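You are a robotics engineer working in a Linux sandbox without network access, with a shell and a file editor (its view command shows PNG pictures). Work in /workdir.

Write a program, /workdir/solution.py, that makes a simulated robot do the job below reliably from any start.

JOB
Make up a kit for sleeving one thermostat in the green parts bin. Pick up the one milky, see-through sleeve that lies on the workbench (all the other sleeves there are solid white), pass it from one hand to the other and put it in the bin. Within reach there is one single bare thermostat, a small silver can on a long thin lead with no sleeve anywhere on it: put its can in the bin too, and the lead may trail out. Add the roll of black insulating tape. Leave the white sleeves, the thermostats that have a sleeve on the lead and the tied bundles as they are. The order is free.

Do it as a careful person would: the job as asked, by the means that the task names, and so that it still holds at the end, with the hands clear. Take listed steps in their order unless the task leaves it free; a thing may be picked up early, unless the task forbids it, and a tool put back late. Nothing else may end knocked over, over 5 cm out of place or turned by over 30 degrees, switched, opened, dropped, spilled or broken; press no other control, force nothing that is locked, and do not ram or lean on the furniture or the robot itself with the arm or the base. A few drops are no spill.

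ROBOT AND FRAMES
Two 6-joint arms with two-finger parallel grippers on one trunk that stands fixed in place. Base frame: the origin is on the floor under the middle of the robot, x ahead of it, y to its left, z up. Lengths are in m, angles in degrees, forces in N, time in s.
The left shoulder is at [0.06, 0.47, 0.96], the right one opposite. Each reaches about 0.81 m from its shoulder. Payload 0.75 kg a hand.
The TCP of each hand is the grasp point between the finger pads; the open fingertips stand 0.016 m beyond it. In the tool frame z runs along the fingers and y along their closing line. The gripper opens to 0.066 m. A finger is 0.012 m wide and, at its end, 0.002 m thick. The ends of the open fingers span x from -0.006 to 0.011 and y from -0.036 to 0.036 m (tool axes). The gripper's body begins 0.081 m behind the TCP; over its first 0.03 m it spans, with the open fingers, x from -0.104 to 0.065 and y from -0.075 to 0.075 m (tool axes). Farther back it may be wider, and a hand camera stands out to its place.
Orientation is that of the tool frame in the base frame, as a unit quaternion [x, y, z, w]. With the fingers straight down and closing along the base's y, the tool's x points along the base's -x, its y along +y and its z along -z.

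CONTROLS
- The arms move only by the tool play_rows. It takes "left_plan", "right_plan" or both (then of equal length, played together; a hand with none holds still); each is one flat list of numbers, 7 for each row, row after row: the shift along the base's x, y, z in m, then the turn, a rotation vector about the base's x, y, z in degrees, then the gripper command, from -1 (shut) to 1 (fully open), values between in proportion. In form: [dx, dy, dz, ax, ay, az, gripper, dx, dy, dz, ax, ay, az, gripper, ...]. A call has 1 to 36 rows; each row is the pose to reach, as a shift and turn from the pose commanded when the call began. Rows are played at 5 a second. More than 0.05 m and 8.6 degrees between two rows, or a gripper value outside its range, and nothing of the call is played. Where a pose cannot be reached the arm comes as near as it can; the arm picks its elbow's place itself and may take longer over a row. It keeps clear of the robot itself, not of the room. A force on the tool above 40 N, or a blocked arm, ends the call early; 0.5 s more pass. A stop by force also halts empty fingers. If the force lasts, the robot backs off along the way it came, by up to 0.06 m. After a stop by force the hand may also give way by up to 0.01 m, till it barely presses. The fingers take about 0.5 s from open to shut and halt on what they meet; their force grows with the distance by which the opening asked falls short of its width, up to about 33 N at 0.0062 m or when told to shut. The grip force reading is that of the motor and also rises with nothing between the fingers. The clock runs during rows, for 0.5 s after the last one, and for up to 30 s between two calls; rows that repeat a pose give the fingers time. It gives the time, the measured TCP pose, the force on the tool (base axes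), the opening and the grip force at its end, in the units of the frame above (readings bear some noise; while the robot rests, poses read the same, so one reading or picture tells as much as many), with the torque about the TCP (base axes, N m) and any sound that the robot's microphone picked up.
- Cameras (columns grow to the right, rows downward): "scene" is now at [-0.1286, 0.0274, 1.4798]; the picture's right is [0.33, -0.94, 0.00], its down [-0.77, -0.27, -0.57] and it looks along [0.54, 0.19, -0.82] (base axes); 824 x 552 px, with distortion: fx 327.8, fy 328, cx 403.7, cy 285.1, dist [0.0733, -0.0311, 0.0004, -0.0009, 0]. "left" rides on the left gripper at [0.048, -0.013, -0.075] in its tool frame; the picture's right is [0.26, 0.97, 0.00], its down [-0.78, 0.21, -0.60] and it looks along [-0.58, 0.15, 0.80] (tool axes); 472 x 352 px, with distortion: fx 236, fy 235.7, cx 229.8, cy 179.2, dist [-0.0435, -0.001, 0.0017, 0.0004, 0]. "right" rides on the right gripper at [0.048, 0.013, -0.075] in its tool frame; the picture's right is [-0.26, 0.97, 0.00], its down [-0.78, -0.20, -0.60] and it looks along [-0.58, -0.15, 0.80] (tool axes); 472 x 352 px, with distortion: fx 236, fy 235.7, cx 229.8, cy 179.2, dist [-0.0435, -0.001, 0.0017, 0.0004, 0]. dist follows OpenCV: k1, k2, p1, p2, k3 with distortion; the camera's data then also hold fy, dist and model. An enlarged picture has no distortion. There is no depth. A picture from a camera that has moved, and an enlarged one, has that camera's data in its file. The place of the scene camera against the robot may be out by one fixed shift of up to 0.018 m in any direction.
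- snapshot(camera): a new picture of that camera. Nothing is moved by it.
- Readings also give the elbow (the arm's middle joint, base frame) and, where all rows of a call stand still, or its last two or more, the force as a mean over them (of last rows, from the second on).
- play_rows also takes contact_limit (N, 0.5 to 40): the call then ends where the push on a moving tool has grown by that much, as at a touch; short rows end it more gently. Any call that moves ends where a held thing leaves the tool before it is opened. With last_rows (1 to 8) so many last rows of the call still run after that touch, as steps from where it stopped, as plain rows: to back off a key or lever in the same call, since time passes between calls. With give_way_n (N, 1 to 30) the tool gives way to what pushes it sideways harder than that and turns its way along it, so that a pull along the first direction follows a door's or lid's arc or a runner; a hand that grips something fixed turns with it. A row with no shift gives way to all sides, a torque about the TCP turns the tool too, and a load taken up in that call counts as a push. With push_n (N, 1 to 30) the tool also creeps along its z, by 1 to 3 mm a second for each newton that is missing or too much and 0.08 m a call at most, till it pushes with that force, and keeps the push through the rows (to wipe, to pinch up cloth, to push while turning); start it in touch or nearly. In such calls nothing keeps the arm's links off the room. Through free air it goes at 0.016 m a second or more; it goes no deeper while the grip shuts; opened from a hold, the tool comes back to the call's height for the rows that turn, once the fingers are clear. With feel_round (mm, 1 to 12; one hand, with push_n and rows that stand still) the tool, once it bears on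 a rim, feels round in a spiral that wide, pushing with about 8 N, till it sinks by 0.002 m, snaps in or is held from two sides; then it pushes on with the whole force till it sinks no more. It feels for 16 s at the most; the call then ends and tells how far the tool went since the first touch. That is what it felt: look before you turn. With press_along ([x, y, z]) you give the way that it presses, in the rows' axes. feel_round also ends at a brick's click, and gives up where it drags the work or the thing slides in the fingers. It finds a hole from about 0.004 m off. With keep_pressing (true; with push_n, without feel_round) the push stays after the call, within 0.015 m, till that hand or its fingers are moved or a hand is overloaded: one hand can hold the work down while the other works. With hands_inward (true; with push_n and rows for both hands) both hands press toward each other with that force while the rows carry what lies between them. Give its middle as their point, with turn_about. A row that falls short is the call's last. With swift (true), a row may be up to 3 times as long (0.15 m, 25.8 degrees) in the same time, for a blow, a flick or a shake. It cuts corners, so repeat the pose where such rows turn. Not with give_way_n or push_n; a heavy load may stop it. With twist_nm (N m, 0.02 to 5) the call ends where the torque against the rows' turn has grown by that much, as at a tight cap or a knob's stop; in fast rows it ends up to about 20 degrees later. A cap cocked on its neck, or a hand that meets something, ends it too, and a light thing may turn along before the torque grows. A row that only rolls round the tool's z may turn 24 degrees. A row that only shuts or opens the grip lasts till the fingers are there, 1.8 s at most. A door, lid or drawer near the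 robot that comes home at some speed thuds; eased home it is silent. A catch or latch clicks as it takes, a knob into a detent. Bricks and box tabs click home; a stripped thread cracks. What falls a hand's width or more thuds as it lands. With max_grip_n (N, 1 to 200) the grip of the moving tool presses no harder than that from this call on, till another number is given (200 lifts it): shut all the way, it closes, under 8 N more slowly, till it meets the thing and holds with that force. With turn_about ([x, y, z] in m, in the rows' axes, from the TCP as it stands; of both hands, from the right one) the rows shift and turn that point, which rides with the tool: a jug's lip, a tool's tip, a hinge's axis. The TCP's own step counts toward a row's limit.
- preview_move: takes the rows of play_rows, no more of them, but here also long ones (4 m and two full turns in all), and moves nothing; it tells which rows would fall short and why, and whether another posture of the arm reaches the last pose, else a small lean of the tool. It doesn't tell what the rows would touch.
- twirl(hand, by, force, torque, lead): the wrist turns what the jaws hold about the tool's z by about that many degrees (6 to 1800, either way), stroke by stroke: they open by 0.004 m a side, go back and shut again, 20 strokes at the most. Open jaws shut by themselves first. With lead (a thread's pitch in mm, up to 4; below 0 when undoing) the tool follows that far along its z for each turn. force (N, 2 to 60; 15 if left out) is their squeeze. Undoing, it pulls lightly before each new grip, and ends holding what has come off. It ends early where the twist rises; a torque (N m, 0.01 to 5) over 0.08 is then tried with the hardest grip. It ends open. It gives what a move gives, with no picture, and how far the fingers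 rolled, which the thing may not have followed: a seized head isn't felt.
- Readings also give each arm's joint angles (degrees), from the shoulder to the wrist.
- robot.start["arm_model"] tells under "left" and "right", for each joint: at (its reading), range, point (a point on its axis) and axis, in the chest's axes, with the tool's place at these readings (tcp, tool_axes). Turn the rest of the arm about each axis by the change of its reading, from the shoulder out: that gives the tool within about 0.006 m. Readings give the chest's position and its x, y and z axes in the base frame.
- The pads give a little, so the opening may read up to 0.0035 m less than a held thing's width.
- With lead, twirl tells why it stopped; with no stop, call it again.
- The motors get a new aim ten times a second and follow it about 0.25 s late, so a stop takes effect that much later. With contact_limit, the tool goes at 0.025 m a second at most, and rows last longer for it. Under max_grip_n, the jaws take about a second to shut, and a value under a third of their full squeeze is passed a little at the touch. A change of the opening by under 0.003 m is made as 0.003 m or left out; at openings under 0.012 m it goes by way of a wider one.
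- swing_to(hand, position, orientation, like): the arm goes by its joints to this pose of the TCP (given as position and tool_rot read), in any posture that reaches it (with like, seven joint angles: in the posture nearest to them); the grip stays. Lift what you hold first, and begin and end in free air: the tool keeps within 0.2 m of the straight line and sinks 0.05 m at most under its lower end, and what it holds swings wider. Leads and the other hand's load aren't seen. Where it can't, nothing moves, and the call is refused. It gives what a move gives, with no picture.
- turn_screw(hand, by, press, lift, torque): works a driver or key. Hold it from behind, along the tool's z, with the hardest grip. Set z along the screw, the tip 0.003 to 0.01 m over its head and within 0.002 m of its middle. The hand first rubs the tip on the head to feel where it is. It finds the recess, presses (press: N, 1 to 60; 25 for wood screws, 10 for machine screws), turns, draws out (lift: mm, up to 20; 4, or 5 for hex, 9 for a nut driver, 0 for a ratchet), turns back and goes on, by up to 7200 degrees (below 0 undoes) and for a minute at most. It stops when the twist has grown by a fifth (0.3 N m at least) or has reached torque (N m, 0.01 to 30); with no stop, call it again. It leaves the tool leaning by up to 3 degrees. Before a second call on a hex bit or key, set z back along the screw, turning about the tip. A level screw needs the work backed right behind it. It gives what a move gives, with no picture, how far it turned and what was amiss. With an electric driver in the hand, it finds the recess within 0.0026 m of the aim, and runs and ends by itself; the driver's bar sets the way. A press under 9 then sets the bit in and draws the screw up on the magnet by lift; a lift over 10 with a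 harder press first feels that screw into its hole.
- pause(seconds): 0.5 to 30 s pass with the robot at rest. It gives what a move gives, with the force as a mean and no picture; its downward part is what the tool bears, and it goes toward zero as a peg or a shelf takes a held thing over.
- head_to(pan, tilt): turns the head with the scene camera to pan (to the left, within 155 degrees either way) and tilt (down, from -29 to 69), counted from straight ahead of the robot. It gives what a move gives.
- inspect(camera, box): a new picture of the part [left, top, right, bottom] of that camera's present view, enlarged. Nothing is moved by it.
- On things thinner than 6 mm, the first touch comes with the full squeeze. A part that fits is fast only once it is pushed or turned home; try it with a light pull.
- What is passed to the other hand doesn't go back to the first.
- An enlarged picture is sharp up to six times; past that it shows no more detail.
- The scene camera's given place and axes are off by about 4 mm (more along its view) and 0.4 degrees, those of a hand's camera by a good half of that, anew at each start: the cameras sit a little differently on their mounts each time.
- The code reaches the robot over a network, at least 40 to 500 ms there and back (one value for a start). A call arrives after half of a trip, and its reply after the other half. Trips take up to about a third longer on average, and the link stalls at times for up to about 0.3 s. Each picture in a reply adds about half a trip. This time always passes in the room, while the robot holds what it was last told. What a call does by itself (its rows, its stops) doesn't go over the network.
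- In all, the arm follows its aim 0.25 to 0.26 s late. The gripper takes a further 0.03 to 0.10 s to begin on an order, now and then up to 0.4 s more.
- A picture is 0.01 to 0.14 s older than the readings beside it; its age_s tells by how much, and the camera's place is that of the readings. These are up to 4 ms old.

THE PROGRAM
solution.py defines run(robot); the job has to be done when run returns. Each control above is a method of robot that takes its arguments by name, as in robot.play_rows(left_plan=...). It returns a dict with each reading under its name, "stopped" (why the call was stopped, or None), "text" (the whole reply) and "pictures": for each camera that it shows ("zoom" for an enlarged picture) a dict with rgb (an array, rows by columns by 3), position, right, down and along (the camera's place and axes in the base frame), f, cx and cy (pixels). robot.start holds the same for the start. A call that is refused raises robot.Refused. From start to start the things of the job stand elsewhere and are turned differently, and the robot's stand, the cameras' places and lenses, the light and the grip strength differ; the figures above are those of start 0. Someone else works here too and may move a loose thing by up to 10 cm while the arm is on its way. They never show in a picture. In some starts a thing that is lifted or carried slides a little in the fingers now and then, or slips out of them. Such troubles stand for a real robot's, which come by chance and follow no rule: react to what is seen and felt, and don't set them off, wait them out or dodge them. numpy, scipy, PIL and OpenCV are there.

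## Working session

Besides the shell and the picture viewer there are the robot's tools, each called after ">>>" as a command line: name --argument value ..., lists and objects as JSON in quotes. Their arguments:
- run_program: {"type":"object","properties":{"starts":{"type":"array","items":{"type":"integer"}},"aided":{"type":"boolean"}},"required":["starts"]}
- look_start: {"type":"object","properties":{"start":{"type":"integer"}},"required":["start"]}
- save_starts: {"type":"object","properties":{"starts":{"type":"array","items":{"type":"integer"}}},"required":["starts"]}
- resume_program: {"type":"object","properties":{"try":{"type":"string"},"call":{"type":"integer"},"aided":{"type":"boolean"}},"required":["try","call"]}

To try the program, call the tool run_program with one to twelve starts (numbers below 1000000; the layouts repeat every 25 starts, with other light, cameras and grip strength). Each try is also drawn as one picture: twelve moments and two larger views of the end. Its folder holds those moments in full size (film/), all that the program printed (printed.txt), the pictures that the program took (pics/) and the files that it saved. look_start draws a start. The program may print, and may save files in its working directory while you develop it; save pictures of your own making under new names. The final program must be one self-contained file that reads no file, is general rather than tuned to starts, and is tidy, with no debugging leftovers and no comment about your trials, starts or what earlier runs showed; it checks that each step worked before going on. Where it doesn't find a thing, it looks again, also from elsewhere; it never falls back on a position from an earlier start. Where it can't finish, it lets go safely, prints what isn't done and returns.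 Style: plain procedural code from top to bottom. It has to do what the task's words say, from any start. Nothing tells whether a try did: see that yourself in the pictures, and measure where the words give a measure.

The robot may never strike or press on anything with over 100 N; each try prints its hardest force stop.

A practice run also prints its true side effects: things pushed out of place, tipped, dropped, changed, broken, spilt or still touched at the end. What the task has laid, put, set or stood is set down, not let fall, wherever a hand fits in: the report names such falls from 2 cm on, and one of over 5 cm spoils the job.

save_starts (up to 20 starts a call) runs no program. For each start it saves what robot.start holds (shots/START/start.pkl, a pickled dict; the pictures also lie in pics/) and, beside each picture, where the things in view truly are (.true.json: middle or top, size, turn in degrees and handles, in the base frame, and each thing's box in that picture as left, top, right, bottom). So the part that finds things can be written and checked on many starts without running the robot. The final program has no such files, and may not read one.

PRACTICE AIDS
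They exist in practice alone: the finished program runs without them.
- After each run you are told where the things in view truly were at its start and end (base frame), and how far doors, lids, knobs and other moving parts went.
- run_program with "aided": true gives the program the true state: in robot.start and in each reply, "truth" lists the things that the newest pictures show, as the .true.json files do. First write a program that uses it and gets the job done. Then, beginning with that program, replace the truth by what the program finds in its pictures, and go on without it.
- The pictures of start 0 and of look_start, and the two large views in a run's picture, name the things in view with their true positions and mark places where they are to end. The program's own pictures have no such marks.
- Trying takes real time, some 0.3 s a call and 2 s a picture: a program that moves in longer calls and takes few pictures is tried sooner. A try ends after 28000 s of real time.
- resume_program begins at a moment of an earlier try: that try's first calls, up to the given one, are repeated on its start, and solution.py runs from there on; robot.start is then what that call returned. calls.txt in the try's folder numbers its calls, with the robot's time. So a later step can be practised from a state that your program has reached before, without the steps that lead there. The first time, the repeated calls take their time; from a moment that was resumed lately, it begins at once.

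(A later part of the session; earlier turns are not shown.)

```bash
cd /workdir && cat src/g_steps.py
```

```text
# ---------------------------------------------------------------- looking over the bench

def zoom_on(job, point, focal=1700):
    """An enlarged picture of the head camera round a point."""
    overview = job["overview"]
    half = np.array(overview["rgb"].shape[1::-1]) * overview["focal"][0] / focal / 2
    middle = np.clip(project(overview, point), half, overview["rgb"].shape[1::-1] - half)
    box = [int(n) for n in (*(middle - half), *(middle + half))]
    return as_view(job["robot"].inspect(camera="scene", box=box)["pictures"]["zoom"])


def park(job, hands=("left", "right")):
    """Take the hands up and out to the sides, clear of the work and of the head camera's view."""
    routes = {}
    for hand in hands:
        now = true_pose(hand, job[hand]["error"], job[hand]["joints"])
        if np.linalg.norm(now[0] - PARKED[hand]) > 0.05:
            rises = np.arange(0.04, BENCH + 0.26 - now[0][2], 0.04)
            routes[hand] = [joints_for(job, hand, *raised(job, hand, now, rise)) for rise in rises]
            routes[hand].append(inverse(hand, PARKED[hand], DOWN))
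    return not routes or move(job, routes, step=0.028)


def survey(job, head_poses=HEAD_POSES):
    """Map the bench with the empty hands out of the way; False if the bin isn't seen from any head pose."""
    park(job, [hand for hand in SIDE if not holds(job, hand)])
    for pan, tilt in head_poses:
        if job["head"] != (pan, tilt):
            job["reading"], job["head"] = job["robot"].head_to(pan=pan, tilt=tilt), (pan, tilt)
            job["overview"] = as_view(job["robot"].snapshot(camera="scene")["pictures"]["scene"])
        tiles = [zoom_on(job, np.array([x, y, BENCH])) for x, y in TILE_MIDDLES]
        chart = make_chart(stitch(tiles), job["chart"] and job["chart"]["lift"])
        if chart is not None:
            job["chart"] = chart
            keep_chart(job)  # DEV
            return True
    return False


def look_from(job, hand, offset, angles):
    """The hand's view from a place beside the bin, given with the tool's leans and spin."""
    set_grip(job, hand, FULL_OPENING)
    travel(job, hand, (job["chart"]["bin"][0] + offset, leaning(*np.array(angles, float))))
    return look(job, hand)


def calibrate(job, hand):
    """Find out where a hand truly is; True if two of its pictures fit the map."""
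    fitted = 0
    for offset, angles in LOOKOUTS[hand]:
        fitted += look_from(job, hand, offset, angles)["matched"]
        if fitted == 2:
            break
    return fitted == 2


def locate(job, finder):
    """What a finder makes of the map, or failing that of the hands' views; None if it finds nothing."""
    found = finder(job["chart"])
    for hand in SIDE:
        if found is None:
            for offset, angles in LOOKOUTS[hand]:
                view = look_from(job, hand, offset, angles)
                found = finder(describe(view, job["chart"]["bin"])) if view["matched"] else None
                note("locate", finder.__name__, hand, found is not None)  # DEV
                if found is not None:
                    break
            park(job, [hand])
    return found


def peep(job):
    """The picture of the bin's floor as the right hand sees it from above."""
    park(job, ["left"])
    set_grip(job, "right", FULL_OPENING)
    travel(job, "right", plan_peep(job))
    return floor_picture(look(job, "right"), job["chart"]["bin"])


# ---------------------------------------------------------------- taking, passing and setting down

def let_go(job, hand, opening):
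    set_grip(job, hand, opening)
    job[hand]["load"] = None


def take(job, hand, grasp, opening, points, still_there, press=0.0, dangles=False):
    """Go down to a grasp if its thing is still there, grip and lift; True if the hand then holds it."""
    park(job, [other for other in SIDE if other != hand])
    set_grip(job, hand, opening)
    for distance in (HOVER, 0.04):
        if not travel(job, hand, backed(grasp, distance)):
            return False
        view = look(job, hand)
        if not (view["matched"] and still_there(view)):
            return False
    if not move_to(job, hand, backed(grasp, 0.02), (grasp[0] - press * UP, grasp[1]), step=0.008, touching=True):
        return False
    gripped = grasp[0] + (tool_now(job, hand)[0] - grasp[0]) * [1, 1, 0 if press else 1], grasp[1]
    keep_raw(job, hand, "at_grasp")  # DEV
    set_grip(job, hand, 0)
    job[hand].update(load=make_load(points, gripped, dangles), rest=grasp)
    if not holds(job, hand):
        let_go(job, hand, opening)
    move_to(job, hand, raised(job, hand, grasp, 0.09 if dangles else 0.05), step=0.012)
    return holds(job, hand)


def set_down(job, hand, size, height, give=0.0):
    """Put what the hand holds in the bin, where it takes up this radius and height; True if it was let go there."""
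    arm = job[hand]
    for _ in range(3):
        plan = holds(job, hand) and plan_placing(job, hand, arm["load"], opening_of(job, hand), arm["joints"], give)
        if not plan:
            break
        points = load_points(arm["load"], plan[0])
        rise = BENCH + BIN_HEIGHT + 0.02 - points[:, 2].min()
        way_in = [raised(job, hand, plan[0], part) for part in np.linspace(rise, 0, 6)]
        if not (travel(job, hand, way_in[0]) and holds(job, hand)):
            continue
        if not look(job, hand)["matched"]:
            travel(job, hand, raised(job, hand, arm["rest"], 0.09))
            survey(job)
            continue
        lowered = move_to(job, hand, *way_in, step=0.012) and holds(job, hand)
        keep_raw(job, hand, "in_bin")  # DEV
        if lowered:
            let_go(job, hand, opening_of(job, hand) + RELEASE + 0.002)
            job["contents"].append((in_bin_frame(job, points).mean(0)[:2], size, height))
        above = [pose for pose in way_in[:0:-1] if pose[0][2] > tool_now(job, hand)[0][2] + 0.005]
        move_to(job, hand, *above, way_in[0], step=0.015)
        if lowered:
            return True
    return False


def lay_down(job, hand):
    """Put what the hand holds down on the bench, at its pose of rest."""
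    rest = job[hand]["rest"]
    travel(job, hand, raised(job, hand, rest, 0.05))
    if holds(job, hand):
        move_to(job, hand, rest, step=0.008, touching=True)
        let_go(job, hand, opening_of(job, hand) + RELEASE + 0.005)
        move_to(job, hand, raised(job, hand, rest, 0.05), step=0.012)


def grip_sleeve(job, goal):
    """Shut the right hand on the offered sleeve, at the depth where the fingers' taper holds it well."""
    depth, spare_depths = 0.0, [-0.009, 0.009]
    for _ in range(4):
        if not (move_to(job, "right", backed(goal, -depth), step=0.01) and holds(job, "left")):
            return False
        keep_raw(job, "right", "pass")  # DEV
        opening = set_grip(job, "right", 0)
        if opening > 0.0015:
            return True
        set_grip(job, "right", PASS_OPENING)
        if opening > 0.0003:
            depth -= (0.0025 - opening) / FINGER_TAPER
        elif spare_depths:
            depth = spare_depths.pop(0)
        else:
            break
    return False


def pass_over(job):
    """Hand the sleeve from the left to the right; True if the right hand then holds it."""
    poses = plan_pass(job, job["left"]["load"]["points"])
    if poses is None or not (travel(job, "left", poses["left"]) and holds(job, "left")):
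        return False
    look(job, "left")
    sleeve = load_points(job["left"]["load"], tool_now(job, "left"))
    goal = nudged(poses["right"], change_between(poses["left"], tool_now(job, "left")), poses["left"][0])
    set_grip(job, "right", PASS_OPENING)
    if not (travel(job, "right", backed(goal, 0.06)) and holds(job, "left")):
        return False
    look(job, "right")
    if not (move_to(job, "right", backed(goal, 0.02), step=0.01) and grip_sleeve(job, goal)):
        move_to(job, "right", backed(goal, 0.06), step=0.012)
        park(job, ["right"])
        return False
    lowest = np.vstack([sleeve, carried(hand_shape("right", PASS_OPENING), *goal)])[:, 2].min()
    job["right"].update(load=make_load(sleeve, goal), rest=(goal[0] + (BENCH + 0.01 - lowest) * UP, goal[1]))
    let_go(job, "left", PASS_OPENING)
    move_to(job, "left", backed(poses["left"], 0.06), step=0.012)
    job["passed"] |= holds(job, "right")
    park(job, ["left"])
    return holds(job, "right")


def best_taker(job, options, opening, width, points, clutter, height, most_lean):
    """Of several (hand, spots, closing lines), the hand and grasp that serve best for setting down."""
    plans = []
    for hand, spots, closings in options:
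        found = choose_grasp(job, hand, spots, closings, height, opening, clutter, most_lean)
        placing = found and plan_placing(job, hand, make_load(points, found[0]), width, joints_for(job, hand, *found[0]))
        if placing:
            plans.append((found[1] + placing[1], len(plans), hand, found[0]))
    return min(plans)[2:] if plans else (None, None)


def fetch_sleeve(job, sleeve):
    """Take the sleeve near one end, pass it over and set it down. Once passed, it is the right hand's."""
    ends = np.array([5, 5, 35, 35])
    closings = np.cross(UP, unit(sleeve[ends + 2] - sleeve[ends - 2])) * np.array([[1], [-1], [1], [-1]])
    clutter = clutter_map(job, sleeve, 0.005)

    def still_there(view):
        evidence, in_sight = line_evidence(view, sleeve)
        goes_on = np.prod(line_evidence(view, beyond_ends(sleeve).reshape(10, 9, 3)), 0).max(1).reshape(2, 5).min(1)
        note("sleeve evidence", in_sight.sum(), evidence[in_sight].mean(), np.mean(evidence[in_sight] < 0.25), goes_on)  # DEV
        return np.sum(evidence[in_sight] < 0.25) <= 0.3 * in_sight.sum() and goes_on.max() < 0.3

    for hand in ("right", "left") if job["passed"] else ("left",):
        found = choose_grasp(job, hand, sleeve[ends], closings, 0.0, SLEEVE_OPENING, clutter, 44)
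        if found is not None:
            return (take(job, hand, found[0], SLEEVE_OPENING, sleeve, still_there, press=0.004)
                    and (hand == "right" or pass_over(job)) and set_down(job, "right", 0.07, 2 * SLEEVE_RADIUS, give=0.007))
    return False


def fetch_tape(job, top):
    """Take the roll by its wall and set it down."""
    outward = np.column_stack([circle(36), np.zeros(36)])
    points = top + np.vstack([TAPE_OUTER * outward[::3], TAPE_OUTER * outward[::3] - TAPE_HEIGHT * UP])
    sight = top - job["chart"]["view"]["place"]
    clutter = clutter_map(job, [top, top - sight * TAPE_HEIGHT / sight[2]], TAPE_OUTER + 0.004)
    spots = top + 0.0215 * outward - 0.006 * UP
    hand, grasp = best_taker(job, [(hand, spots, flip * outward) for hand in SIDE for flip in (1, -1)],
                             TAPE_OPENING, TAPE_OUTER - TAPE_INNER, points, clutter, 0.005, 24)

    def still_there(view):
        seen = find_tape(dict(job["chart"], view=view))
        note("tape seen", None if seen is None else (seen - top) * 1000)  # DEV
        return seen is not None and np.linalg.norm(seen - top) < 0.005

    return (hand is not None and take(job, hand, grasp, TAPE_OPENING, points, still_there)
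            and set_down(job, hand, TAPE_OUTER + 0.012, TAPE_HEIGHT))


def can_shows(view, thermostat, least=0.35):
    middle, axes = thermostat[:2]
    share, seen, *_ = fit_can(view, middle, axes[:, 0], 0.004)
    note("can seen", share, (seen - middle) * 1000)  # DEV
    return share > least


def fetch_thermostat(job, thermostat):
    """Carry the thermostat by its lead, on which the can hangs down to the bin's floor.

    Where the lead is too far or among others, draw the can to a better place instead.
    """
    middle, axes, size, lead = thermostat
    can = middle + np.array(corners(*np.outer(size, [-0.5, 0.5]))) @ axes.T
    eye = job["chart"]["view"]["place"]
    clutter = clutter_map(job, np.vstack([on_plane(eye, can - eye, BENCH), can]), 0.009, lead)
    line = on_plane(eye, lead - eye, BENCH + LEAD_HEIGHT)
    index = max(np.argmax(np.linalg.norm(line - middle, axis=1) > LEAD_PINCH), 8)
    pinch, closing = line[index], np.cross(UP, unit(line[index + 8] - line[index - 8]))
    heading = np.cross(closing, UP)
    sweep = np.array(corners(np.arange(-8, 9, 2), np.arange(-14, 15, 2), [0])) * CELL @ [heading, closing, UP]
    free = sample(clutter, place_cell(pinch + sweep)).max() == 0
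    found = free and choose_grasp(job, "left", pinch[None], closing[None], 0.002, LEAD_OPENING, clutter, 24)
    if found:
        straight = pinch[None] - LEAD_PINCH * heading - 0.003 * UP
        return (take(job, "left", found[0], LEAD_OPENING, straight, lambda view: lead_shows(view, line, index), dangles=True)
                and lifted(job, thermostat) and set_down(job, "left", 0.03, size[2], give=0.01))
    opening = size[1] + 0.02
    found = choose_grasp(job, "left", np.array([middle] * 2), np.outer([1, -1], axes[:, 1]), 0.004, opening, clutter, 52)
    rest = found and plan_drawing(job, found[0], hand_shape("left", opening), thermostat, clutter)
    if rest and take(job, "left", found[0], opening, can, lambda view: can_shows(view, thermostat)):
        job["left"]["rest"] = rest
        lay_down(job, "left")
    return False


def lead_shows(view, line, index):
    """Whether a hand's picture shows the lead within a few millimetres of where it is to be pinched."""
    part = line[max(index - 30, 0):index + 10:2]
    across = np.cross(UP, unit(part[-1] - part[0]))
    evidence, in_sight = line_evidence(view, part[:, None] + np.outer(np.linspace(-0.005, 0.005, 11), across))
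    note("lead evidence", in_sight[:, 5].sum(), (evidence * in_sight).max(1))  # DEV
    return np.sum((evidence * in_sight).max(1) > 0.25) >= 0.7 * in_sight.all(1).sum()


def lifted(job, thermostat):
    """Whether the can has left its place, as the head camera sees it; if not, the hand opens."""
    view = zoom_on(job, thermostat[0])
    if can_shows(dict(view, place=view["place"] + job["chart"]["lift"] * UP), thermostat, least=0.45):
        let_go(job, "left", LEAD_OPENING)
    return holds(job, "left")
```

```bash
cd /workdir && cat src/f_plan.py
```

```text
# ---------------------------------------------------------------- planning

def along_edges(points, step=0.009):
    """Points along the edges of the hull of these corners."""
    points = np.array(points, float)
    hull = ConvexHull(points)
    edges = {tuple(sorted(np.delete(face, k))) for i, face in enumerate(hull.simplices)
             for k, j in enumerate(hull.neighbors[i]) if hull.equations[i, :3] @ hull.equations[j, :3] < 0.9999}
    return np.vstack([points] + [np.linspace(points[a], points[b], int(np.linalg.norm(points[a] - points[b]) / step) + 2)[1:-1]
                                 for a, b in edges])


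def hand_shape(hand, opening):
    """Points on the outside of the gripper, in the tool frame."""
    side = SIDE[hand]
    rail = corners([-0.021, 0.021], [-0.076, 0.076], [-0.077, -0.1]) + corners([-0.036, 0.036], [-0.015, 0.015], [-0.097])
    bracket = [[x, y, z] for x, z in ((-0.036, -0.085), (-0.104, -0.096), (-0.117, -0.122), (-0.077, -0.14), (-0.03, -0.137))
               for y in (-0.021, 0.021)]
    camera = corners([0.03, 0.069], [side * 0.005, side * 0.026], [-0.075, -0.098])
    wrist = corners([-0.027, 0.027], [-0.027, 0.027], [-0.11, -0.225])
    fingers = [finger_corners(opening, -1), finger_corners(opening, 1)]
    return np.vstack([along_edges(part) for part in (rail, bracket, camera, wrist, *fingers)]).astype(np.float32)


def bin_distances():
    """Distance to the bin's walls on a 2 mm grid over one half of it."""
    x, y, wall = BIN_LENGTH / 2, BIN_WIDTH / 2, 0.004
    boxes = [([-x, y - wall, 0], [x, y, BIN_HEIGHT]), ([x - wall, -y, 0], [x, y, BIN_HEIGHT]),
             ([x - 0.02, -y, 0.1], [x, y, 0.118]), ([-x - 0.003, -y, 0], [wall - x, y, BIN_FRONT]),
             ([-x, y - 0.013, 0], [wall - x, y, BIN_HEIGHT])]
    grid = np.ix_(np.arange(-85, 86) * 0.002, np.arange(65) * 0.002, np.arange(90) * 0.002)
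    return np.min([np.sqrt(sum(np.maximum(np.maximum(a - axis, axis - b), 0) ** 2 for axis, a, b in zip(grid, low, high)))
                   for low, high in boxes], 0).astype(np.float32)


BIN_DISTANCES = bin_distances()


def carried(shape, place, axes):
    """A shape's points for one tool pose or a stack of them."""
    return shape @ np.swapaxes(axes, -1, -2) + place[..., None, :]


def make_load(points, grasp, dangles=False):
    """A thing's points as they ride with the tool; of a can that dangles on its lead, its middle alone."""
    return {"points": (points - grasp[0]) @ grasp[1], "dangles": dangles}


def load_points(load, pose):
    """Where a load is for one tool pose or a stack of them."""
    points = carried(load["points"], *pose)
    if not load["dangles"]:
        return points
    place = pose[0][..., None, :]
    middle = place + 0.96 * np.linalg.norm(load["points"]) * unit(unit(points - place) - CAN_DROOP * UP)
    return middle + corners(*np.outer(CAN_SWING, [-1, 1]))


def in_bin_frame(job, points):
    place, axes = job["chart"]["bin"]
    return (points - place) @ axes


def bin_gap(job, points):
    """The least distance of each set of points from the bin's walls."""
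    local = in_bin_frame(job, points) / 0.002
    x, y, z = local[..., 0] + 85.5, np.abs(local[..., 1]) + 0.5, local[..., 2] + 0.5
    return BIN_DISTANCES[x.clip(0, 170).astype(int), y.clip(0, 64).astype(int), z.clip(0, 89).astype(int)].min(-1)


def short_of(value, least):
    return np.maximum(least - value, 0)


def overreach(job, hand, place, axes):
    """By how much (m) a pose is beyond the arm's reach or the range of its joints."""
    error = job[hand]["error"]
    wrist = place - error[6:9] - HAND * (turn(-error[9:]) @ axes)[..., 2] - SHOULDER[hand]
    joints = joints_for(job, hand, place, axes)
    return (short_of(WRIST_REACH, np.linalg.norm(wrist, axis=-1))
            + 0.002 * (short_of(joints, JOINTS_LOW) + short_of(JOINTS_HIGH, joints)).sum(-1))


def leaning(forward_lean, left_lean, spin):
    """Tool axes: pointing down, spun about the vertical, then leant so that the fingers point ahead and left."""
    zero = 0 * spin
    return turn(np.stack([left_lean, -forward_lean, zero], -1)) @ turn(np.stack([zero, zero, spin], -1)) @ DOWN


def backed(pose, distance):
    """The pose drawn back along the fingers."""
    return pose[0] - distance * pose[1][..., 2], pose[1]


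def raised(job, hand, pose, rise):
    """The pose lifted, and drawn toward the shoulder as far as the reach demands."""
    place = pose[0] + np.asarray(rise)[..., None] * UP
    wrist = place - job[hand]["error"][6:9] - HAND * pose[1][..., 2] - SHOULDER[hand]
    out = np.linalg.norm(wrist[..., :2], axis=-1, keepdims=True)
    reach = WRIST_REACH - 0.1 * np.clip(rise, 0, 0.14)[..., None]
    most = np.sqrt(np.maximum(reach ** 2 - wrist[..., 2:] ** 2, 0.01))
    return place - short_of(most, out) * wrist * [1, 1, 0] / out, pose[1]


def search(cost, bounds):
    """The values within the bounds, followed by a spin, for which the cost is lowest; and that cost."""
    best = min((differential_evolution(cost, bounds + [(spin - 50, spin + 50)], vectorized=True, updating="deferred",
                                       seed=1, popsize=10, maxiter=120, tol=0, atol=0.0003, polish=False)
                for spin in (-135, -45, 45, 135)), key=lambda result: result.fun)
    return best.x, best.fun


def charge_for(fault):
    """The cost of being amiss by so much (m): above FEASIBLE, and steep."""
    return np.where(fault > 0, FEASIBLE + 5 * fault, 0)


def route_to(job, hand, goal):
    """The lowest route to a pose that keeps hand and load off the bin and the bench."""
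    arm = job[hand]
    shape = hand_shape(hand, opening_of(job, hand))
    start = true_pose(hand, arm["error"], arm["joints"])

    def room(pose):
        points = carried(shape, *pose)
        if holds(job, hand):
            points = np.vstack([points, load_points(arm["load"], pose)])
        return min(bin_gap(job, points), (points[:, 2].min() - BENCH) / 2)

    needed = min(0.018, room(start) - 0.002, room(goal) - 0.002)
    for height in BENCH + np.arange(0, 0.3, 0.02):
        poses = [raised(job, hand, pose, height - pose[0][2]) for pose in (start, goal) if pose[0][2] < height]
        route = [joints_for(job, hand, *pose) for pose in poses + [goal]]
        track = track_through(hand, [arm["joints"], *route], 0.012)
        if all(room(true_pose(hand, arm["error"], joints)) >= needed for joints in track):
            break
    note("travel", hand, height - BENCH, needed)  # DEV
    return route


def travel(job, hand, goal):
    """Go to a pose through free air; after a stop that cost no load, go on once more, slowly."""
    loaded = holds(job, hand)
    return (move(job, {hand: route_to(job, hand, goal)})
            or (holds(job, hand) == loaded and move(job, {hand: route_to(job, hand, goal)}, step=0.012)))


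def clutter_map(job, spared, size, lead=()):
    """Heights of the things on the bench, a little enlarged, without what lies round the spared points or on a lead."""
    heights = job["chart"]["heights"].copy()
    for points, radius in ((spared, size), (lead, 0.003)):
        for point in points:
            cv2.circle(heights, tuple(int(n) for n in place_cell(point).round()), round(radius / CELL), 0, -1)
    return cv2.dilate(heights, disc(7))


def grasp_fault(job, hand, pose, shape, clutter):
    """By how much (m) grasp poses are out of reach, or too near the bin or other things."""
    points = carried(shape, *pose)
    cells = place_cell(points).astype(int)
    heights = clutter[cells[..., 1].clip(0, MAP_SHAPE[0] - 1), cells[..., 0].clip(0, MAP_SHAPE[1] - 1)]
    crowding = np.where(heights > 0, short_of(points[..., 2] - BENCH, heights + 0.003), 0).max(-1)
    hover = backed(pose, HOVER)
    room = np.minimum(bin_gap(job, points), bin_gap(job, carried(shape, *hover)))
    return overreach(job, hand, *pose) + overreach(job, hand, *hover) + short_of(room, 0.008), crowding + short_of(room, 0.016)


def choose_grasp(job, hand, spots, closings, height, opening, clutter, most_lean):
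    """The best grasp at one of these spots, each with its level closing line; None if all are faulty.

    The tool may lean about that line, and a little across it. Its lowest corner is at this height.
    """
    grid = np.array(corners(range(len(spots)), np.arange(-most_lean, most_lean + 1, 4), (-12, -6, 0, 6, 12)))
    index, lean, tilt = grid.T
    closing, spot = closings[index], spots[index]
    ahead = np.cross(closing, -UP)
    axes = turn(ahead * tilt[:, None]) @ turn(closing * lean[:, None]) @ np.stack([ahead, closing, np.cross(ahead, closing)], -1)
    shape = hand_shape(hand, opening)
    place = spot - axes @ [0.002, 0, TIP]
    place = place + axes[..., 2] * ((BENCH + height - carried(shape, place, axes)[..., 2].min(-1)) / axes[:, 2, 2])[:, None]
    fault, crowding = grasp_fault(job, hand, (place, axes), shape, clutter)
    spin = joints_for(job, hand, place, axes)[:, 5]
    cost = charge_for(fault) + 2 * crowding + 0.0002 * np.abs(lean) + 0.001 * np.abs(tilt) + 0.00002 * np.abs(spin)
    best = np.argmin(cost)
    note("grasp", hand, grid[best], cost[best], fault[best], crowding[best])  # DEV
    return ((place[best], axes[best]), cost[best]) if cost[best] < FEASIBLE else None


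def plan_placing(job, hand, load, width, joints, give=0.0):
    """The pose in the bin at which a load comes lowest, and its cost; None if there is none.

    The hand's body is wider than the bin, so this is a search. It spares turning from these
    joint angles. A load that bends may be taken lower than the floor by its give.
    """
    shape = hand_shape(hand, width + RELEASE)
    middle, axes = job["chart"]["bin"]

    def pose_of(x):
        return middle + x[:3].T @ axes.T, leaning(*x[3:])

    def over_floor(points):
        floor = BENCH + BIN_FLOOR + 0 * points[..., 2]
        for spot, radius, height in job["contents"]:
            floor = np.where(np.linalg.norm(in_bin_frame(job, points)[..., :2] - spot, axis=-1) < radius,
                             np.maximum(floor, BENCH + BIN_FLOOR + height), floor)
        return (points[..., 2] - floor).min(-1)

    def cost(x):
        pose = pose_of(x)
        body, held = carried(shape, *pose), load_points(load, pose)
        room = bin_gap(job, body)
        fault = (overreach(job, hand, *pose) + short_of(over_floor(body), 0.002) + short_of(over_floor(held), -give)
                 + short_of([BIN_LENGTH / 2 - 0.016, BIN_WIDTH / 2 - 0.016],
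                            np.abs(in_bin_frame(job, held)[..., :2]).max(-2)).sum(-1))
        for rise in (0.02, 0.045, 0.08):
            above = raised(job, hand, pose, rise)
            room = np.minimum(room, bin_gap(job, carried(shape, *above)))
            fault += short_of(bin_gap(job, load_points(load, above)), 0.01)
        height = (held[..., 2].mean(-1) + held[..., 2].min(-1)) / 2 - BENCH
        spin = np.abs(joints_for(job, hand, *pose)[:, 5] - joints[5])
        return (height + 0.5 * short_of(room, 0.016) + 0.00004 * spin
                + charge_for(fault + short_of(room, 0.008) + 0.2 * short_of(room, 0.001) * (BIN_HEIGHT - x[2])))

    values, least = search(cost, PLACINGS)
    held = load_points(load, pose_of(values))[:, 2] - BENCH - BIN_FLOOR  # DEV
    note("placing", hand, least, values * [1000, 1000, 1000, 1, 1, 1], "low %.0f mean %.0f" % (held.min() * 1000, held.mean() * 1000))  # DEV
    return (pose_of(values), least) if least < FEASIBLE else None


def plan_pass(job, sleeve):
    """Poses of both hands for passing the sleeve, whose points are given in the left tool's frame."""
    sleeve = sleeve if np.linalg.norm(sleeve[0]) < np.linalg.norm(sleeve[-1]) else sleeve[::-1]
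    spot, inward = sleeve[-9], unit(sleeve[-12] - sleeve[-6])
    shapes = {hand: hand_shape(hand, PASS_OPENING) for hand in SIDE}
    wanted = job["chart"]["bin"][0] + [-0.12, 0.13, 0.05]
    plans = []
    for side in (-1, 1):
        across = unit(np.cross(inward, np.cross([0, side, 0], inward)))
        fingers = unit(across + 0.25 * inward)
        toward = unit(inward - (inward @ fingers) * fingers)
        taker = np.column_stack([toward, np.cross(fingers, toward), fingers])

        def poses_of(x):
            place, axes = wanted + x[:3].T, leaning(*x[3:])
            return {"left": (place, axes), "right": (place + axes @ (spot - taker @ [0.002, 0, 0.006]), axes @ taker)}

        def cost(x):
            poses, fault = poses_of(x), 0
            for hand, pose in poses.items():
                for station in (pose, backed(pose, 0.06)):
                    points = carried(shapes[hand], *station)
                    fault = fault + (overreach(job, hand, *station) + short_of(bin_gap(job, points), 0.025)
                                     + short_of(points[..., 2].min(-1), BENCH + 0.05))
                fault = fault + 0.1 * short_of(SIDE[hand] * pose[1][:, 1, 2], 0.35)
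            return 0.4 * np.linalg.norm(x[:3], axis=0) + charge_for(fault)

        values, least = search(cost, [(-0.08, 0.08), (-0.15, 0.1), (0, 0.2), (-30, 50), (-75, -15)])
        note("pass", side, least, values * [1000, 1000, 1000, 1, 1, 1])  # DEV
        plans.append((least, side, poses_of(values)))
    least, _, poses = min(plans)
    return poses if least < FEASIBLE else None


def plan_peep(job):
    """A pose from which the right hand's camera sees the bin's floor past the fingers."""
    middle, axes = job["chart"]["bin"]
    target, shape = middle + axes @ [-0.04, 0, 0], hand_shape("right", FULL_OPENING)

    def pose_of(x):
        tool = leaning(*x[3:])
        return middle + x[:3].T @ axes.T - tool @ RIGHT_CAMERA, tool

    def cost(x):
        pose = pose_of(x)
        eye = pose[0] + pose[1] @ RIGHT_CAMERA
        aside = np.linalg.norm(unit(target - eye) - pose[1] @ RIGHT_CLEAR_SIGHT, axis=-1)
        fault = overreach(job, "right", *pose) + short_of(bin_gap(job, carried(shape, *pose)), 0.04)
        return 0.1 * aside + 0.3 * np.linalg.norm((target - eye)[:, :2], axis=-1) + charge_for(fault)

    values, least = search(cost, [(-0.25, 0), (-0.15, 0.05), (0.28, 0.33), (-10, 50), (-10, 50)])
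    note("peep", least, values * [1000, 1000, 1000, 1, 1, 1])  # DEV
    return pose_of(values)


def plan_drawing(job, grasp, shape, thermostat, clutter):
    """The pose to which to draw the can so that its lead lies free and in easy reach; None if it won't gain."""
    middle, axes = thermostat[:2]
    shifts = np.array(corners(np.arange(-0.22, 0.001, 0.01), np.arange(-0.06, 0.091, 0.01), [0])) @ axes.T
    patch = np.array(corners(np.arange(-0.025, 0.09, 0.005), np.arange(-0.035, 0.036, 0.005), [0])) @ axes.T
    crowded = sample(clutter, place_cell(middle + shifts[:, None] + patch)) > 0
    fault, crowding = grasp_fault(job, "left", (grasp[0] + shifts, np.tile(grasp[1], (len(shifts), 1, 1))), shape, clutter)
    pinches = middle + shifts + LEAD_PINCH * axes[:, 0]
    cost = (charge_for(fault + short_of(middle[0] + shifts[:, 0], BENCH_EDGE + 0.05)) + 2 * crowding + 0.5 * crowded.mean(1)
            + short_of(0.58, np.linalg.norm((pinches - SHOULDER["left"])[:, :2], axis=1))
            + short_of(in_bin_frame(job, pinches)[:, 1], BIN_WIDTH / 2 + 0.095) + 0.1 * np.linalg.norm(shifts, axis=1))
    best = np.argmin(cost)
    note("drawing", shifts[best], cost[best], crowded[best].mean(), in_bin_frame(job, pinches[best]))  # DEV
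    return (grasp[0] + shifts[best], grasp[1]) if cost[best] < FEASIBLE and np.linalg.norm(shifts[best]) > 0.025 else None
```

```bash
cd /workdir && cat src/d_find.py src/c_match.py
```

```text
# ---------------------------------------------------------------- finding the things

def circle(count):
    angles = np.linspace(0, 2 * np.pi, count, endpoint=False)
    return np.column_stack([np.cos(angles), np.sin(angles)])


def over_bin(bin_pose, point):
    return np.all(np.abs((point - bin_pose[0]) @ bin_pose[1])[:2] < [BIN_LENGTH / 2, BIN_WIDTH / 2])


def find_tape(chart):
    """The middle of the roll's top on the bench, told by its tan core in a black ring; None if it isn't seen."""
    rgb, usable = top_view(chart["view"], BENCH + TAPE_HEIGHT)
    shade = np.log(rgb.mean(2) + 8)
    warmth = np.log((rgb[..., 0] + 8) / (rgb[..., 2] + 8))
    radius = np.hypot(*np.mgrid[-32:33, -32:33]) * CELL
    core = (np.abs(radius - TAPE_CORE + 0.0015) < 0.0015).astype(np.float32)
    roll = (np.abs(radius - TAPE_CORE - 0.006) < 0.004).astype(np.float32)
    kernel = core / core.sum() - roll / roll.sum()
    score = np.minimum(cv2.filter2D(shade, -1, kernel), 3 * cv2.filter2D(warmth, -1, kernel))
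    spokes, steps = circle(48), np.arange(13, 25.1, 0.5)
    for _ in range(4):
        middle = np.array(np.unravel_index(np.argmax(score), score.shape)[::-1], float)
        cv2.circle(score, tuple(int(n) for n in middle), 15, 0, -1)
        cells = middle + steps[:, None] * spokes[:, None]
        profile = sample(blur(rgb.mean(2), 0.6), cells)
        fall = np.maximum(profile[:, :-2] - profile[:, 2:], 0) ** 4 + 1e-6
        edge = middle + (fall @ steps[1:-1] / fall.sum(1))[:, None] * spokes
        good = ((sample(usable.astype(np.float32), cells).min(1) > 0.99)
                & (profile.max(1) > 1.5 * profile[:, -4:].mean(1)))
        if good.sum() < 24:
            continue
        fit = least_squares(lambda x: np.linalg.norm(edge[good] - x[:2], axis=1) - x[2],
                            [*middle, TAPE_CORE / CELL], loss="cauchy", f_scale=0.5)
        top = cell_place(fit.x[:2], BENCH + TAPE_HEIGHT)
        if (np.sum(np.abs(fit.fun) < 1) >= 24 and abs(fit.x[2] * CELL - TAPE_CORE) < 0.0025
                and not over_bin(chart["bin"], top)):
            return top
    return None


def cross_section(bright, cells, normals):
    """Peak brightness and width (m) of the lines at these cells, and whether bare bench flanks them."""
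    profile = sample(bright, cells[:, None] + np.arange(-6, 6.1, 0.25)[:, None] * normals[:, None])
    peak = profile[:, 20:29].max(1)
    above = profile > 0.4 * peak[:, None]
    count = np.cumprod(above[:, 24:], 1).sum(1) + np.cumprod(above[:, 23::-1], 1).sum(1)
    return peak, count * CELL / 4, profile[:, [0, -1]].max(1) < 0.25 * peak


def within_reach(points):
    return np.min([np.linalg.norm((points - shoulder)[..., :2], axis=-1) for shoulder in SHOULDER.values()], 0) < 0.76


def beyond_ends(points):
    """For both ends of a line on the bench, a patch of points (along, across) just past it."""
    patches = []
    for end, inner in ((points[0], points[4]), (points[-1], points[-5])):
        outward = unit(end - inner)
        patches.append(end + np.linspace(0.007, 0.017, 5)[:, None, None] * outward
                       + np.linspace(-0.004, 0.004, 9)[:, None] * np.cross(UP, outward))
    return np.array(patches)


def find_sleeve(chart):
    """Points along the milky sleeve: as broad as the white ones, but dimmer, and with two free ends."""
    cells, normals = chart["cells"], chart["normals"]
    if len(cells) < 50:
        return None
    peak, width, free = cross_section(chart["bright"], cells, normals)
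    broad = free & (peak > 0.3) & (width > 0.0033) & (width < 0.007)
    shade = sample(top_view(chart["view"], BENCH + SLEEVE_RADIUS)[0].mean(2), cells)
    if broad.sum() < 50:
        return None
    milky = broad & (shade < 0.76 * np.percentile(shade[broad], 60)) & within_reach(cell_place(cells, BENCH))
    if milky.sum() < 40:
        return None
    cells, normals = np.vstack([cells[milky]] * 2), np.vstack([normals[milky], -normals[milky]])
    lengthwise = np.linspace(-0.5, 0.5, 41)[:, None] * SLEEVE_LENGTH
    bow = SLEEVE_BOW * (2 * lengthwise / SLEEVE_LENGTH) ** 2
    tangents = normals[:, ::-1] * [1, -1]
    arcs = cells[:, None] + (lengthwise * tangents[:, None] + bow * normals[:, None]) / CELL
    gaps = cKDTree(cells).query(arcs)[0]
    for best in np.argsort(-np.exp(-gaps ** 2 / 8).sum(1))[:40]:
        if np.mean(gaps[best] < 2.5) < 0.6:
            continue
        local = (cells - cells[best]) @ np.column_stack([tangents[best], normals[best]]) * CELL
        local = local[cKDTree(arcs[best]).query(cells)[0] < 4]
        sideways = np.polyval(np.polyfit(local[:, 0], local[:, 1], 2), lengthwise)
        points = cell_place(cells[best] + (lengthwise * tangents[best] + sideways * normals[best]) / CELL,
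                            BENCH + SLEEVE_RADIUS)
        patches = place_cell(beyond_ends(points)).reshape(10, 9, 2)
        goes_on = sample(chart["bright"], patches).max(1).reshape(2, 5).min(1) > 0.2
        hidden = sample(chart["usable"].astype(np.float32), patches).reshape(2, -1).mean(1) < 0.5
        note("sleeve?", points[20], np.mean(gaps[best] < 2.5), sample(chart["bright"], patches).max(1).reshape(2, 5).min(1), hidden * 1.0)  # DEV
        if not goes_on.any() and not hidden.all():
            return points
    return None


def follow(bright, tree, normals, start, heading):
    """The line cells met on the way from a start, going straight through crossings."""
    cells, path = tree.data, [start]
    while len(path) < 250:
        near = np.array(tree.query_ball_point(cells[path[-1]], 25))
        offsets = cells[near] - cells[path[-1]]
        ahead, aside = offsets @ heading, np.abs(offsets @ [heading[1], -heading[0]])
        askew = np.abs(normals[near] @ heading)
        between = sample(bright, cells[path[-1]] + np.linspace(0, 1, 12)[:, None] * offsets[:, None])
        fits = (ahead > 2) & (aside < 1.2 + 0.3 * ahead) & (askew < 0.55) & (np.sort(between)[:, 2] > 0.15)
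        if not fits.any():
            break
        path.append(near[np.argmin(np.where(fits, ahead + 3 * aside + 10 * askew, np.inf))])
        tangent = normals[path[-1], ::-1] * [1, -1]
        heading = unit(heading + 0.7 * tangent * np.sign(tangent @ heading))


def resample(points, step):
    """Points at even steps along a path."""
    way = np.concatenate([[0], np.cumsum(np.linalg.norm(np.diff(points, axis=0), axis=1))])
    return np.column_stack([np.interp(np.arange(0, way[-1] + 1e-9, step), way, column) for column in points.T])


def fit_can(view, middle, heading, leeway):
    """Fit the can's box to a picture's edges, near a middle and a level heading of its lead.

    Returns the share of the box's edges that show, its middle, and its axes (lead, across, up).
    """
    shade = np.log(blur(view["rgb"].mean(2), 0.9) + 10)
    slopes = np.dstack(np.gradient(shade)[::-1])
    signs = np.array([(a, b) for a in (-1, 1) for b in (-1, 1)])
    best = 0.0, None, None
    for size in (CAN_SIZE, CAN_SIZE[[0, 2, 1]]):
        for spread, swings in ((leeway, np.arange(-24, 25, 8)), (0.002, np.arange(-6, 7, 2))):
            if spread == leeway:
                centre, axes = np.array([*middle[:2], BENCH + size[2] / 2]), np.column_stack([heading, np.cross(UP, heading), UP])
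            steps = np.linspace(-spread, spread, 2 * int(spread / 0.0012) + 3)
            centres = centre + np.array(corners(steps, steps, [0]))
            results = []
            for turned in turn(np.outer(swings, UP)) @ axes:
                eye = (view["place"] - centre) @ turned
                ends = []
                for along in range(3):
                    others = [axis for axis in range(3) if axis != along]
                    for sign in signs[np.any(signs * eye[others] > size[others] / 2, 1)]:
                        ends.append(np.insert(np.tile(sign, (5, 1)).astype(float), along, np.linspace(-0.7, 0.7, 5), 1))
                pixels = project(view, centres[:, None, None] + (np.array(ends) * size / 2) @ turned.T)
                tangents = unit(pixels[:, :, -1:] - pixels[:, :, :1])
                slope = sample(slopes, pixels.reshape(len(centres), -1, 2)).reshape(pixels.shape)
                across = np.abs(slope[..., 0] * tangents[..., 1] - slope[..., 1] * tangents[..., 0])
                strength = np.maximum(across - np.abs(np.sum(slope * tangents, -1)), 0)
                shares = np.mean(strength / (strength + 0.025), (1, 2))
                results.append((shares.max(), centres[shares.argmax()], turned))
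            share, centre, axes = max(results, key=lambda result: result[0])
        if share > best[0]:
            best = share, centre, axes, size
    return best


def find_thermostat(chart):
    """The bare thermostat's can (middle, axes, size) and the first part of its lead; None if it isn't seen."""
    bright, view = chart["bright"], chart["view"]
    cells, normals = centre_lines(bright, chart["usable"], 1.2)
    if len(cells) == 0:
        return None
    peak, width, free = cross_section(bright, cells, normals)
    thin = free & (peak > 0.3) & (width < 0.0034)
    sleeved = free & (width > 0.0038)
    tree = cKDTree(cells)
    smooth = blur(bright, 0.8)
    marked = ((np.hypot(*np.gradient(smooth)) > 0.04) | (np.abs(smooth) > 0.15)).astype(np.float32)
    block = np.array(corners(range(8, 20, 2), (-8, -6, 6, 8), [0]), float)[:, :2]
    best, best_score, visited = None, 90.0, np.zeros(len(cells), bool)
    for seed in np.flatnonzero(thin & within_reach(cell_place(cells, BENCH))):
        if visited[seed]:
            continue
        tangent = normals[seed, ::-1] * [1, -1]
        chain = np.concatenate([follow(bright, tree, normals, seed, -tangent)[::-1],
                                follow(bright, tree, normals, seed, tangent)[1:]])
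        visited[np.concatenate(tree.query_ball_point(cells[chain], 2.5)).astype(int)] = True
        for ends in (chain[thin[chain]], chain[thin[chain]][::-1]):
            if len(ends) < 8 or np.linalg.norm(cells[ends[0]] - cells[ends[4]]) > 30:
                continue
            outward = unit(cells[ends[0]] - cells[ends[4]])
            ahead = sample(marked, cells[ends[0]] + block @ [outward, [outward[1], -outward[0]]]).mean()
            around = sample(marked, cells[ends[0]] + 12 * outward + 30 * circle(40)).mean()
            if ahead < 0.6 or around > 0.45 or not within_reach(cell_place(cells[ends[0]], BENCH)):
                continue
            path = follow(bright, tree, normals, ends[0], -outward)
            lead = cell_place(resample(cells[path], 1.0), BENCH)
            covered = np.convolve(sleeved[path], np.ones(10)).max() >= 8
            if covered or len(lead) < 120 or thin[path].mean() < 0.5:
                continue
            heading = unit(lead[15] - lead[0])
            start = lead[0] + (view["place"] - lead[0]) * CAN_SIZE[2] / 2 / (view["place"][2] - BENCH)
            share, *can = fit_can(view, start - 0.01 * heading, heading, 0.012)
            score = min(len(lead), 250) * thin[path].mean() * (share - around / 2)
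            note(lead[0], 'ahead %.2f around %.2f' % (ahead, around), len(lead), 'thin %.2f share %.2f score %.0f' % (thin[path].mean(), share, score))  # DEV
            if share > 0.4 and score > best_score:
                best, best_score = (*can, lead), score
    return best


def line_evidence(view, points):
    """How much each point looks like part of a bright line in a hand's picture (0 to 1), and if it is in sight."""
    grey = view["rgb"].mean(2)
    ridge = blur(grey, 1.0) / (cv2.medianBlur(grey.astype(np.uint8), 31) + 5.0) - 1
    pixels = project(view, points)
    return np.clip(sample(ridge, pixels) / 0.6, 0, 1), sample(view["usable"].astype(np.float32), pixels) > 0.99


def floor_picture(view, bin_pose):
    """The bin's floor in a hand's picture, cell by cell, as log colours against its own green; and where it shows."""
    xs, ys = (np.arange(0.005 - size / 2, size / 2 - 0.005, CELL) for size in (BIN_LENGTH, BIN_WIDTH))
    points = np.reshape(corners(xs, ys, [BIN_FLOOR + 0.003]), (len(xs), len(ys), 3))
    pixels = project(view, bin_pose[0] + points @ bin_pose[1].T)
    rgb, usable = sample(blur(view["rgb"], 0.7), pixels), sample(view["usable"].astype(np.float32), pixels) > 0.99
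    green = usable & (green_share(rgb) > 0.2)
    colours = np.log(rgb + 15)
    return colours - (np.median(colours[green], 0) if green.any() else 0), usable


def new_area(before, after, breadth):
    """The area (m2) of the floor that is covered by something new and at least so broad."""
    beyond = np.maximum(after[0] - cv2.dilate(before[0], disc(7)), cv2.erode(before[0], disc(7)) - after[0])
    changed = ((beyond.max(2) > 0.2) & before[1] & after[1]).astype(np.uint8)
    changed = cv2.morphologyEx(cv2.morphologyEx(changed, cv2.MORPH_CLOSE, disc(3)), cv2.MORPH_OPEN, disc(round(breadth / CELL)))
    keep_floor(before, after, changed)  # DEV
    return changed.sum() * CELL ** 2

# ---------------------------------------------------------------- matching a hand's picture to the map

def clear_of_fingers(view, tool, opening):
    """Pixels of a hand's picture that its own fingers don't cover."""
    covered = np.zeros(view["rgb"].shape[:2], np.uint8)
    for side in (-1, 1):
        points = finger_corners(opening, side)
        for part in (points[:8], points[4:]):
            local = (part @ tool[1].T + tool[0] - view["place"]) @ view["axes"]
            pixels = local[:, :2] / np.maximum(local[:, 2:], 0.004) * view["focal"] + view["centre"]
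            cv2.fillConvexPoly(covered, cv2.convexHull(pixels.astype(np.int32)), 1)
    return ~grow(covered, 19)


def bulky(bright, usable):
    """Cells of things that are too broad to be a lead or a sleeve."""
    odd = ((np.abs(blur(bright, 0.7)) > 0.22) & usable).astype(np.uint8)
    return cv2.morphologyEx(cv2.morphologyEx(odd, cv2.MORPH_CLOSE, disc(3)), cv2.MORPH_OPEN, disc(13)) > 0


def flat_lines(bright, usable):
    """Centre lines of the leads and sleeves that lie flat on the bench."""
    cells, normals = centre_lines(bright, usable, 1.8)
    keep = sample((~grow(bulky(bright, usable), 13)).astype(np.float32), cells) > 0.5 if len(cells) else []
    return cells[keep], normals[keep]


def on_plane(place, directions, height):
    """Where rays from a place meet a level plane."""
    down = np.minimum(directions[..., 2:], -0.02)
    return place + directions * (height - place[..., 2:]) / down


def match_to_map(view, pivot, chart, doubt):
    """Find the change of the camera's pose that lays its picture on the map.

    The change is a shift and a turn about the pivot, and doubt is its covariance. Returns the
    change, the doubt that is left, and which points of the lines and of the bin's outline fit.
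    Points of the outline that lie within the bin come from what covers it, and are left out.
    """
    height = BENCH + 0.0015
    cells, normals = flat_lines(*relief(view))
    pick = slice(None, None, max(1, len(cells) // 400))
    cells, normals = cells[pick], normals[pick]
    points = cell_place(cells, height)
    line_rays = unit(points - view["place"]) @ view["axes"]
    reach = np.linalg.norm(points - view["place"], axis=1)
    slack = 0.5 + 1.5 * reach ** 2 / (view["place"][2] - height) / view["focal"][0] / CELL
    rim_rays = bin_outline_rays(view)
    pose = view["place"], view["axes"]
    root = np.linalg.cholesky(doubt)

    def line_cells(guess):
        place, axes = nudged(pose, root @ guess, pivot)
        return place_cell(on_plane(place, line_rays @ axes.T, height))

    def rim_misses(guess):
        place, axes = nudged(pose, root @ guess, pivot)
        return outline_miss(place, rim_rays @ axes.T, chart["bin"]) * view["focal"][0] / 1.5

    def pair(guess):
        found = line_cells(guess)
        nearest = chart["tree"].query(np.column_stack([found, heading_code(normals)]))[1]
        return nearest, np.linalg.norm(found - chart["cells"][nearest], axis=1)

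    def misses(guess, nearest, paired):
        across = np.sum((line_cells(guess) - chart["cells"][nearest]) * chart["normals"][nearest], 1)
        return np.concatenate([(across / slack)[paired], rim_misses(guess)])

    def refine(guess):
        for gate in (10, 6, 3, 2):
            nearest, gap = pair(guess)
            paired = gap < gate * slack
            for _ in range(2):
                miss = misses(guess, nearest, paired)
                slope = np.column_stack([misses(guess + step, nearest, paired) - miss
                                         for step in np.eye(6) * 0.01]) * 100
                weight = 0.1 / (1 + (3 * miss / gate) ** 2) ** 2
                left = np.linalg.inv(slope.T @ (slope * weight[:, None]) + np.eye(6))
                guess = guess - left @ (slope.T @ (weight * miss) + guess)
        lines, rim = pair(guess)[1] / slack, rim_misses(guess)
        merit = np.exp(-np.concatenate([lines, rim]) ** 2 / 4).sum() - 3 * guess @ guess
        return merit, root @ guess, root @ left @ root.T, lines < 2, rim[rim > -2] < 2

    starts = [np.zeros(6)]
    if len(line_rays) > 20:
        trials = np.random.default_rng(0).normal(size=(6000, 6))
        changes = trials @ root.T
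        rotations = turn(changes[:, 3:])
        places = pivot + changes[:, :3] + rotations @ (pose[0] - pivot)
        some = slice(None, None, max(1, len(line_rays) // 100))
        found = on_plane(places[:, None], line_rays[some] @ np.swapaxes(rotations @ pose[1], 1, 2), height)
        closeness = sample(chart["closeness"], place_cell(found)) @ (1 / slack[some])
        starts += list(trials[np.argsort(-closeness)[:12]])
    return max((refine(start) for start in starts), key=lambda result: result[0])[1:]


def heading_code(normals):
    """Two numbers that are alike for lines that run alike."""
    return 5 * np.column_stack([normals[:, 0] ** 2 - normals[:, 1] ** 2, 2 * normals[:, 0] * normals[:, 1]])


def describe(view, bin_pose):
    """What a picture shows on the bench: its relief, its lines and the rough heights of things."""
    bright, usable = relief(view)
    cells, normals = flat_lines(bright, usable)
    heights = np.where(bulky(bright, usable), 0.02, np.where(bright > 0.3, 0.005, 0.0)).astype(np.float32)
    return {"view": view, "bin": bin_pose, "bright": bright, "usable": usable,
            "cells": cells, "normals": normals, "heights": heights}


def make_chart(view, lift=None):
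    """The map of the bench from the head camera's picture; None if the bin isn't in it."""
    found = find_bin(view, lift)
    if found is None:
        return None
    chart = describe(dict(view, place=view["place"] + found[1] * UP), found[0])
    cells, drawn = chart["cells"], np.ones(MAP_SHAPE, np.uint8)
    drawn[cells[:, 1].round().astype(int), cells[:, 0].round().astype(int)] = 0
    return dict(chart, lift=found[1],
                tree=cKDTree(np.column_stack([cells, heading_code(chart["normals"])])),
                closeness=np.exp(-cv2.distanceTransform(drawn, cv2.DIST_L2, 3) / 4))
```

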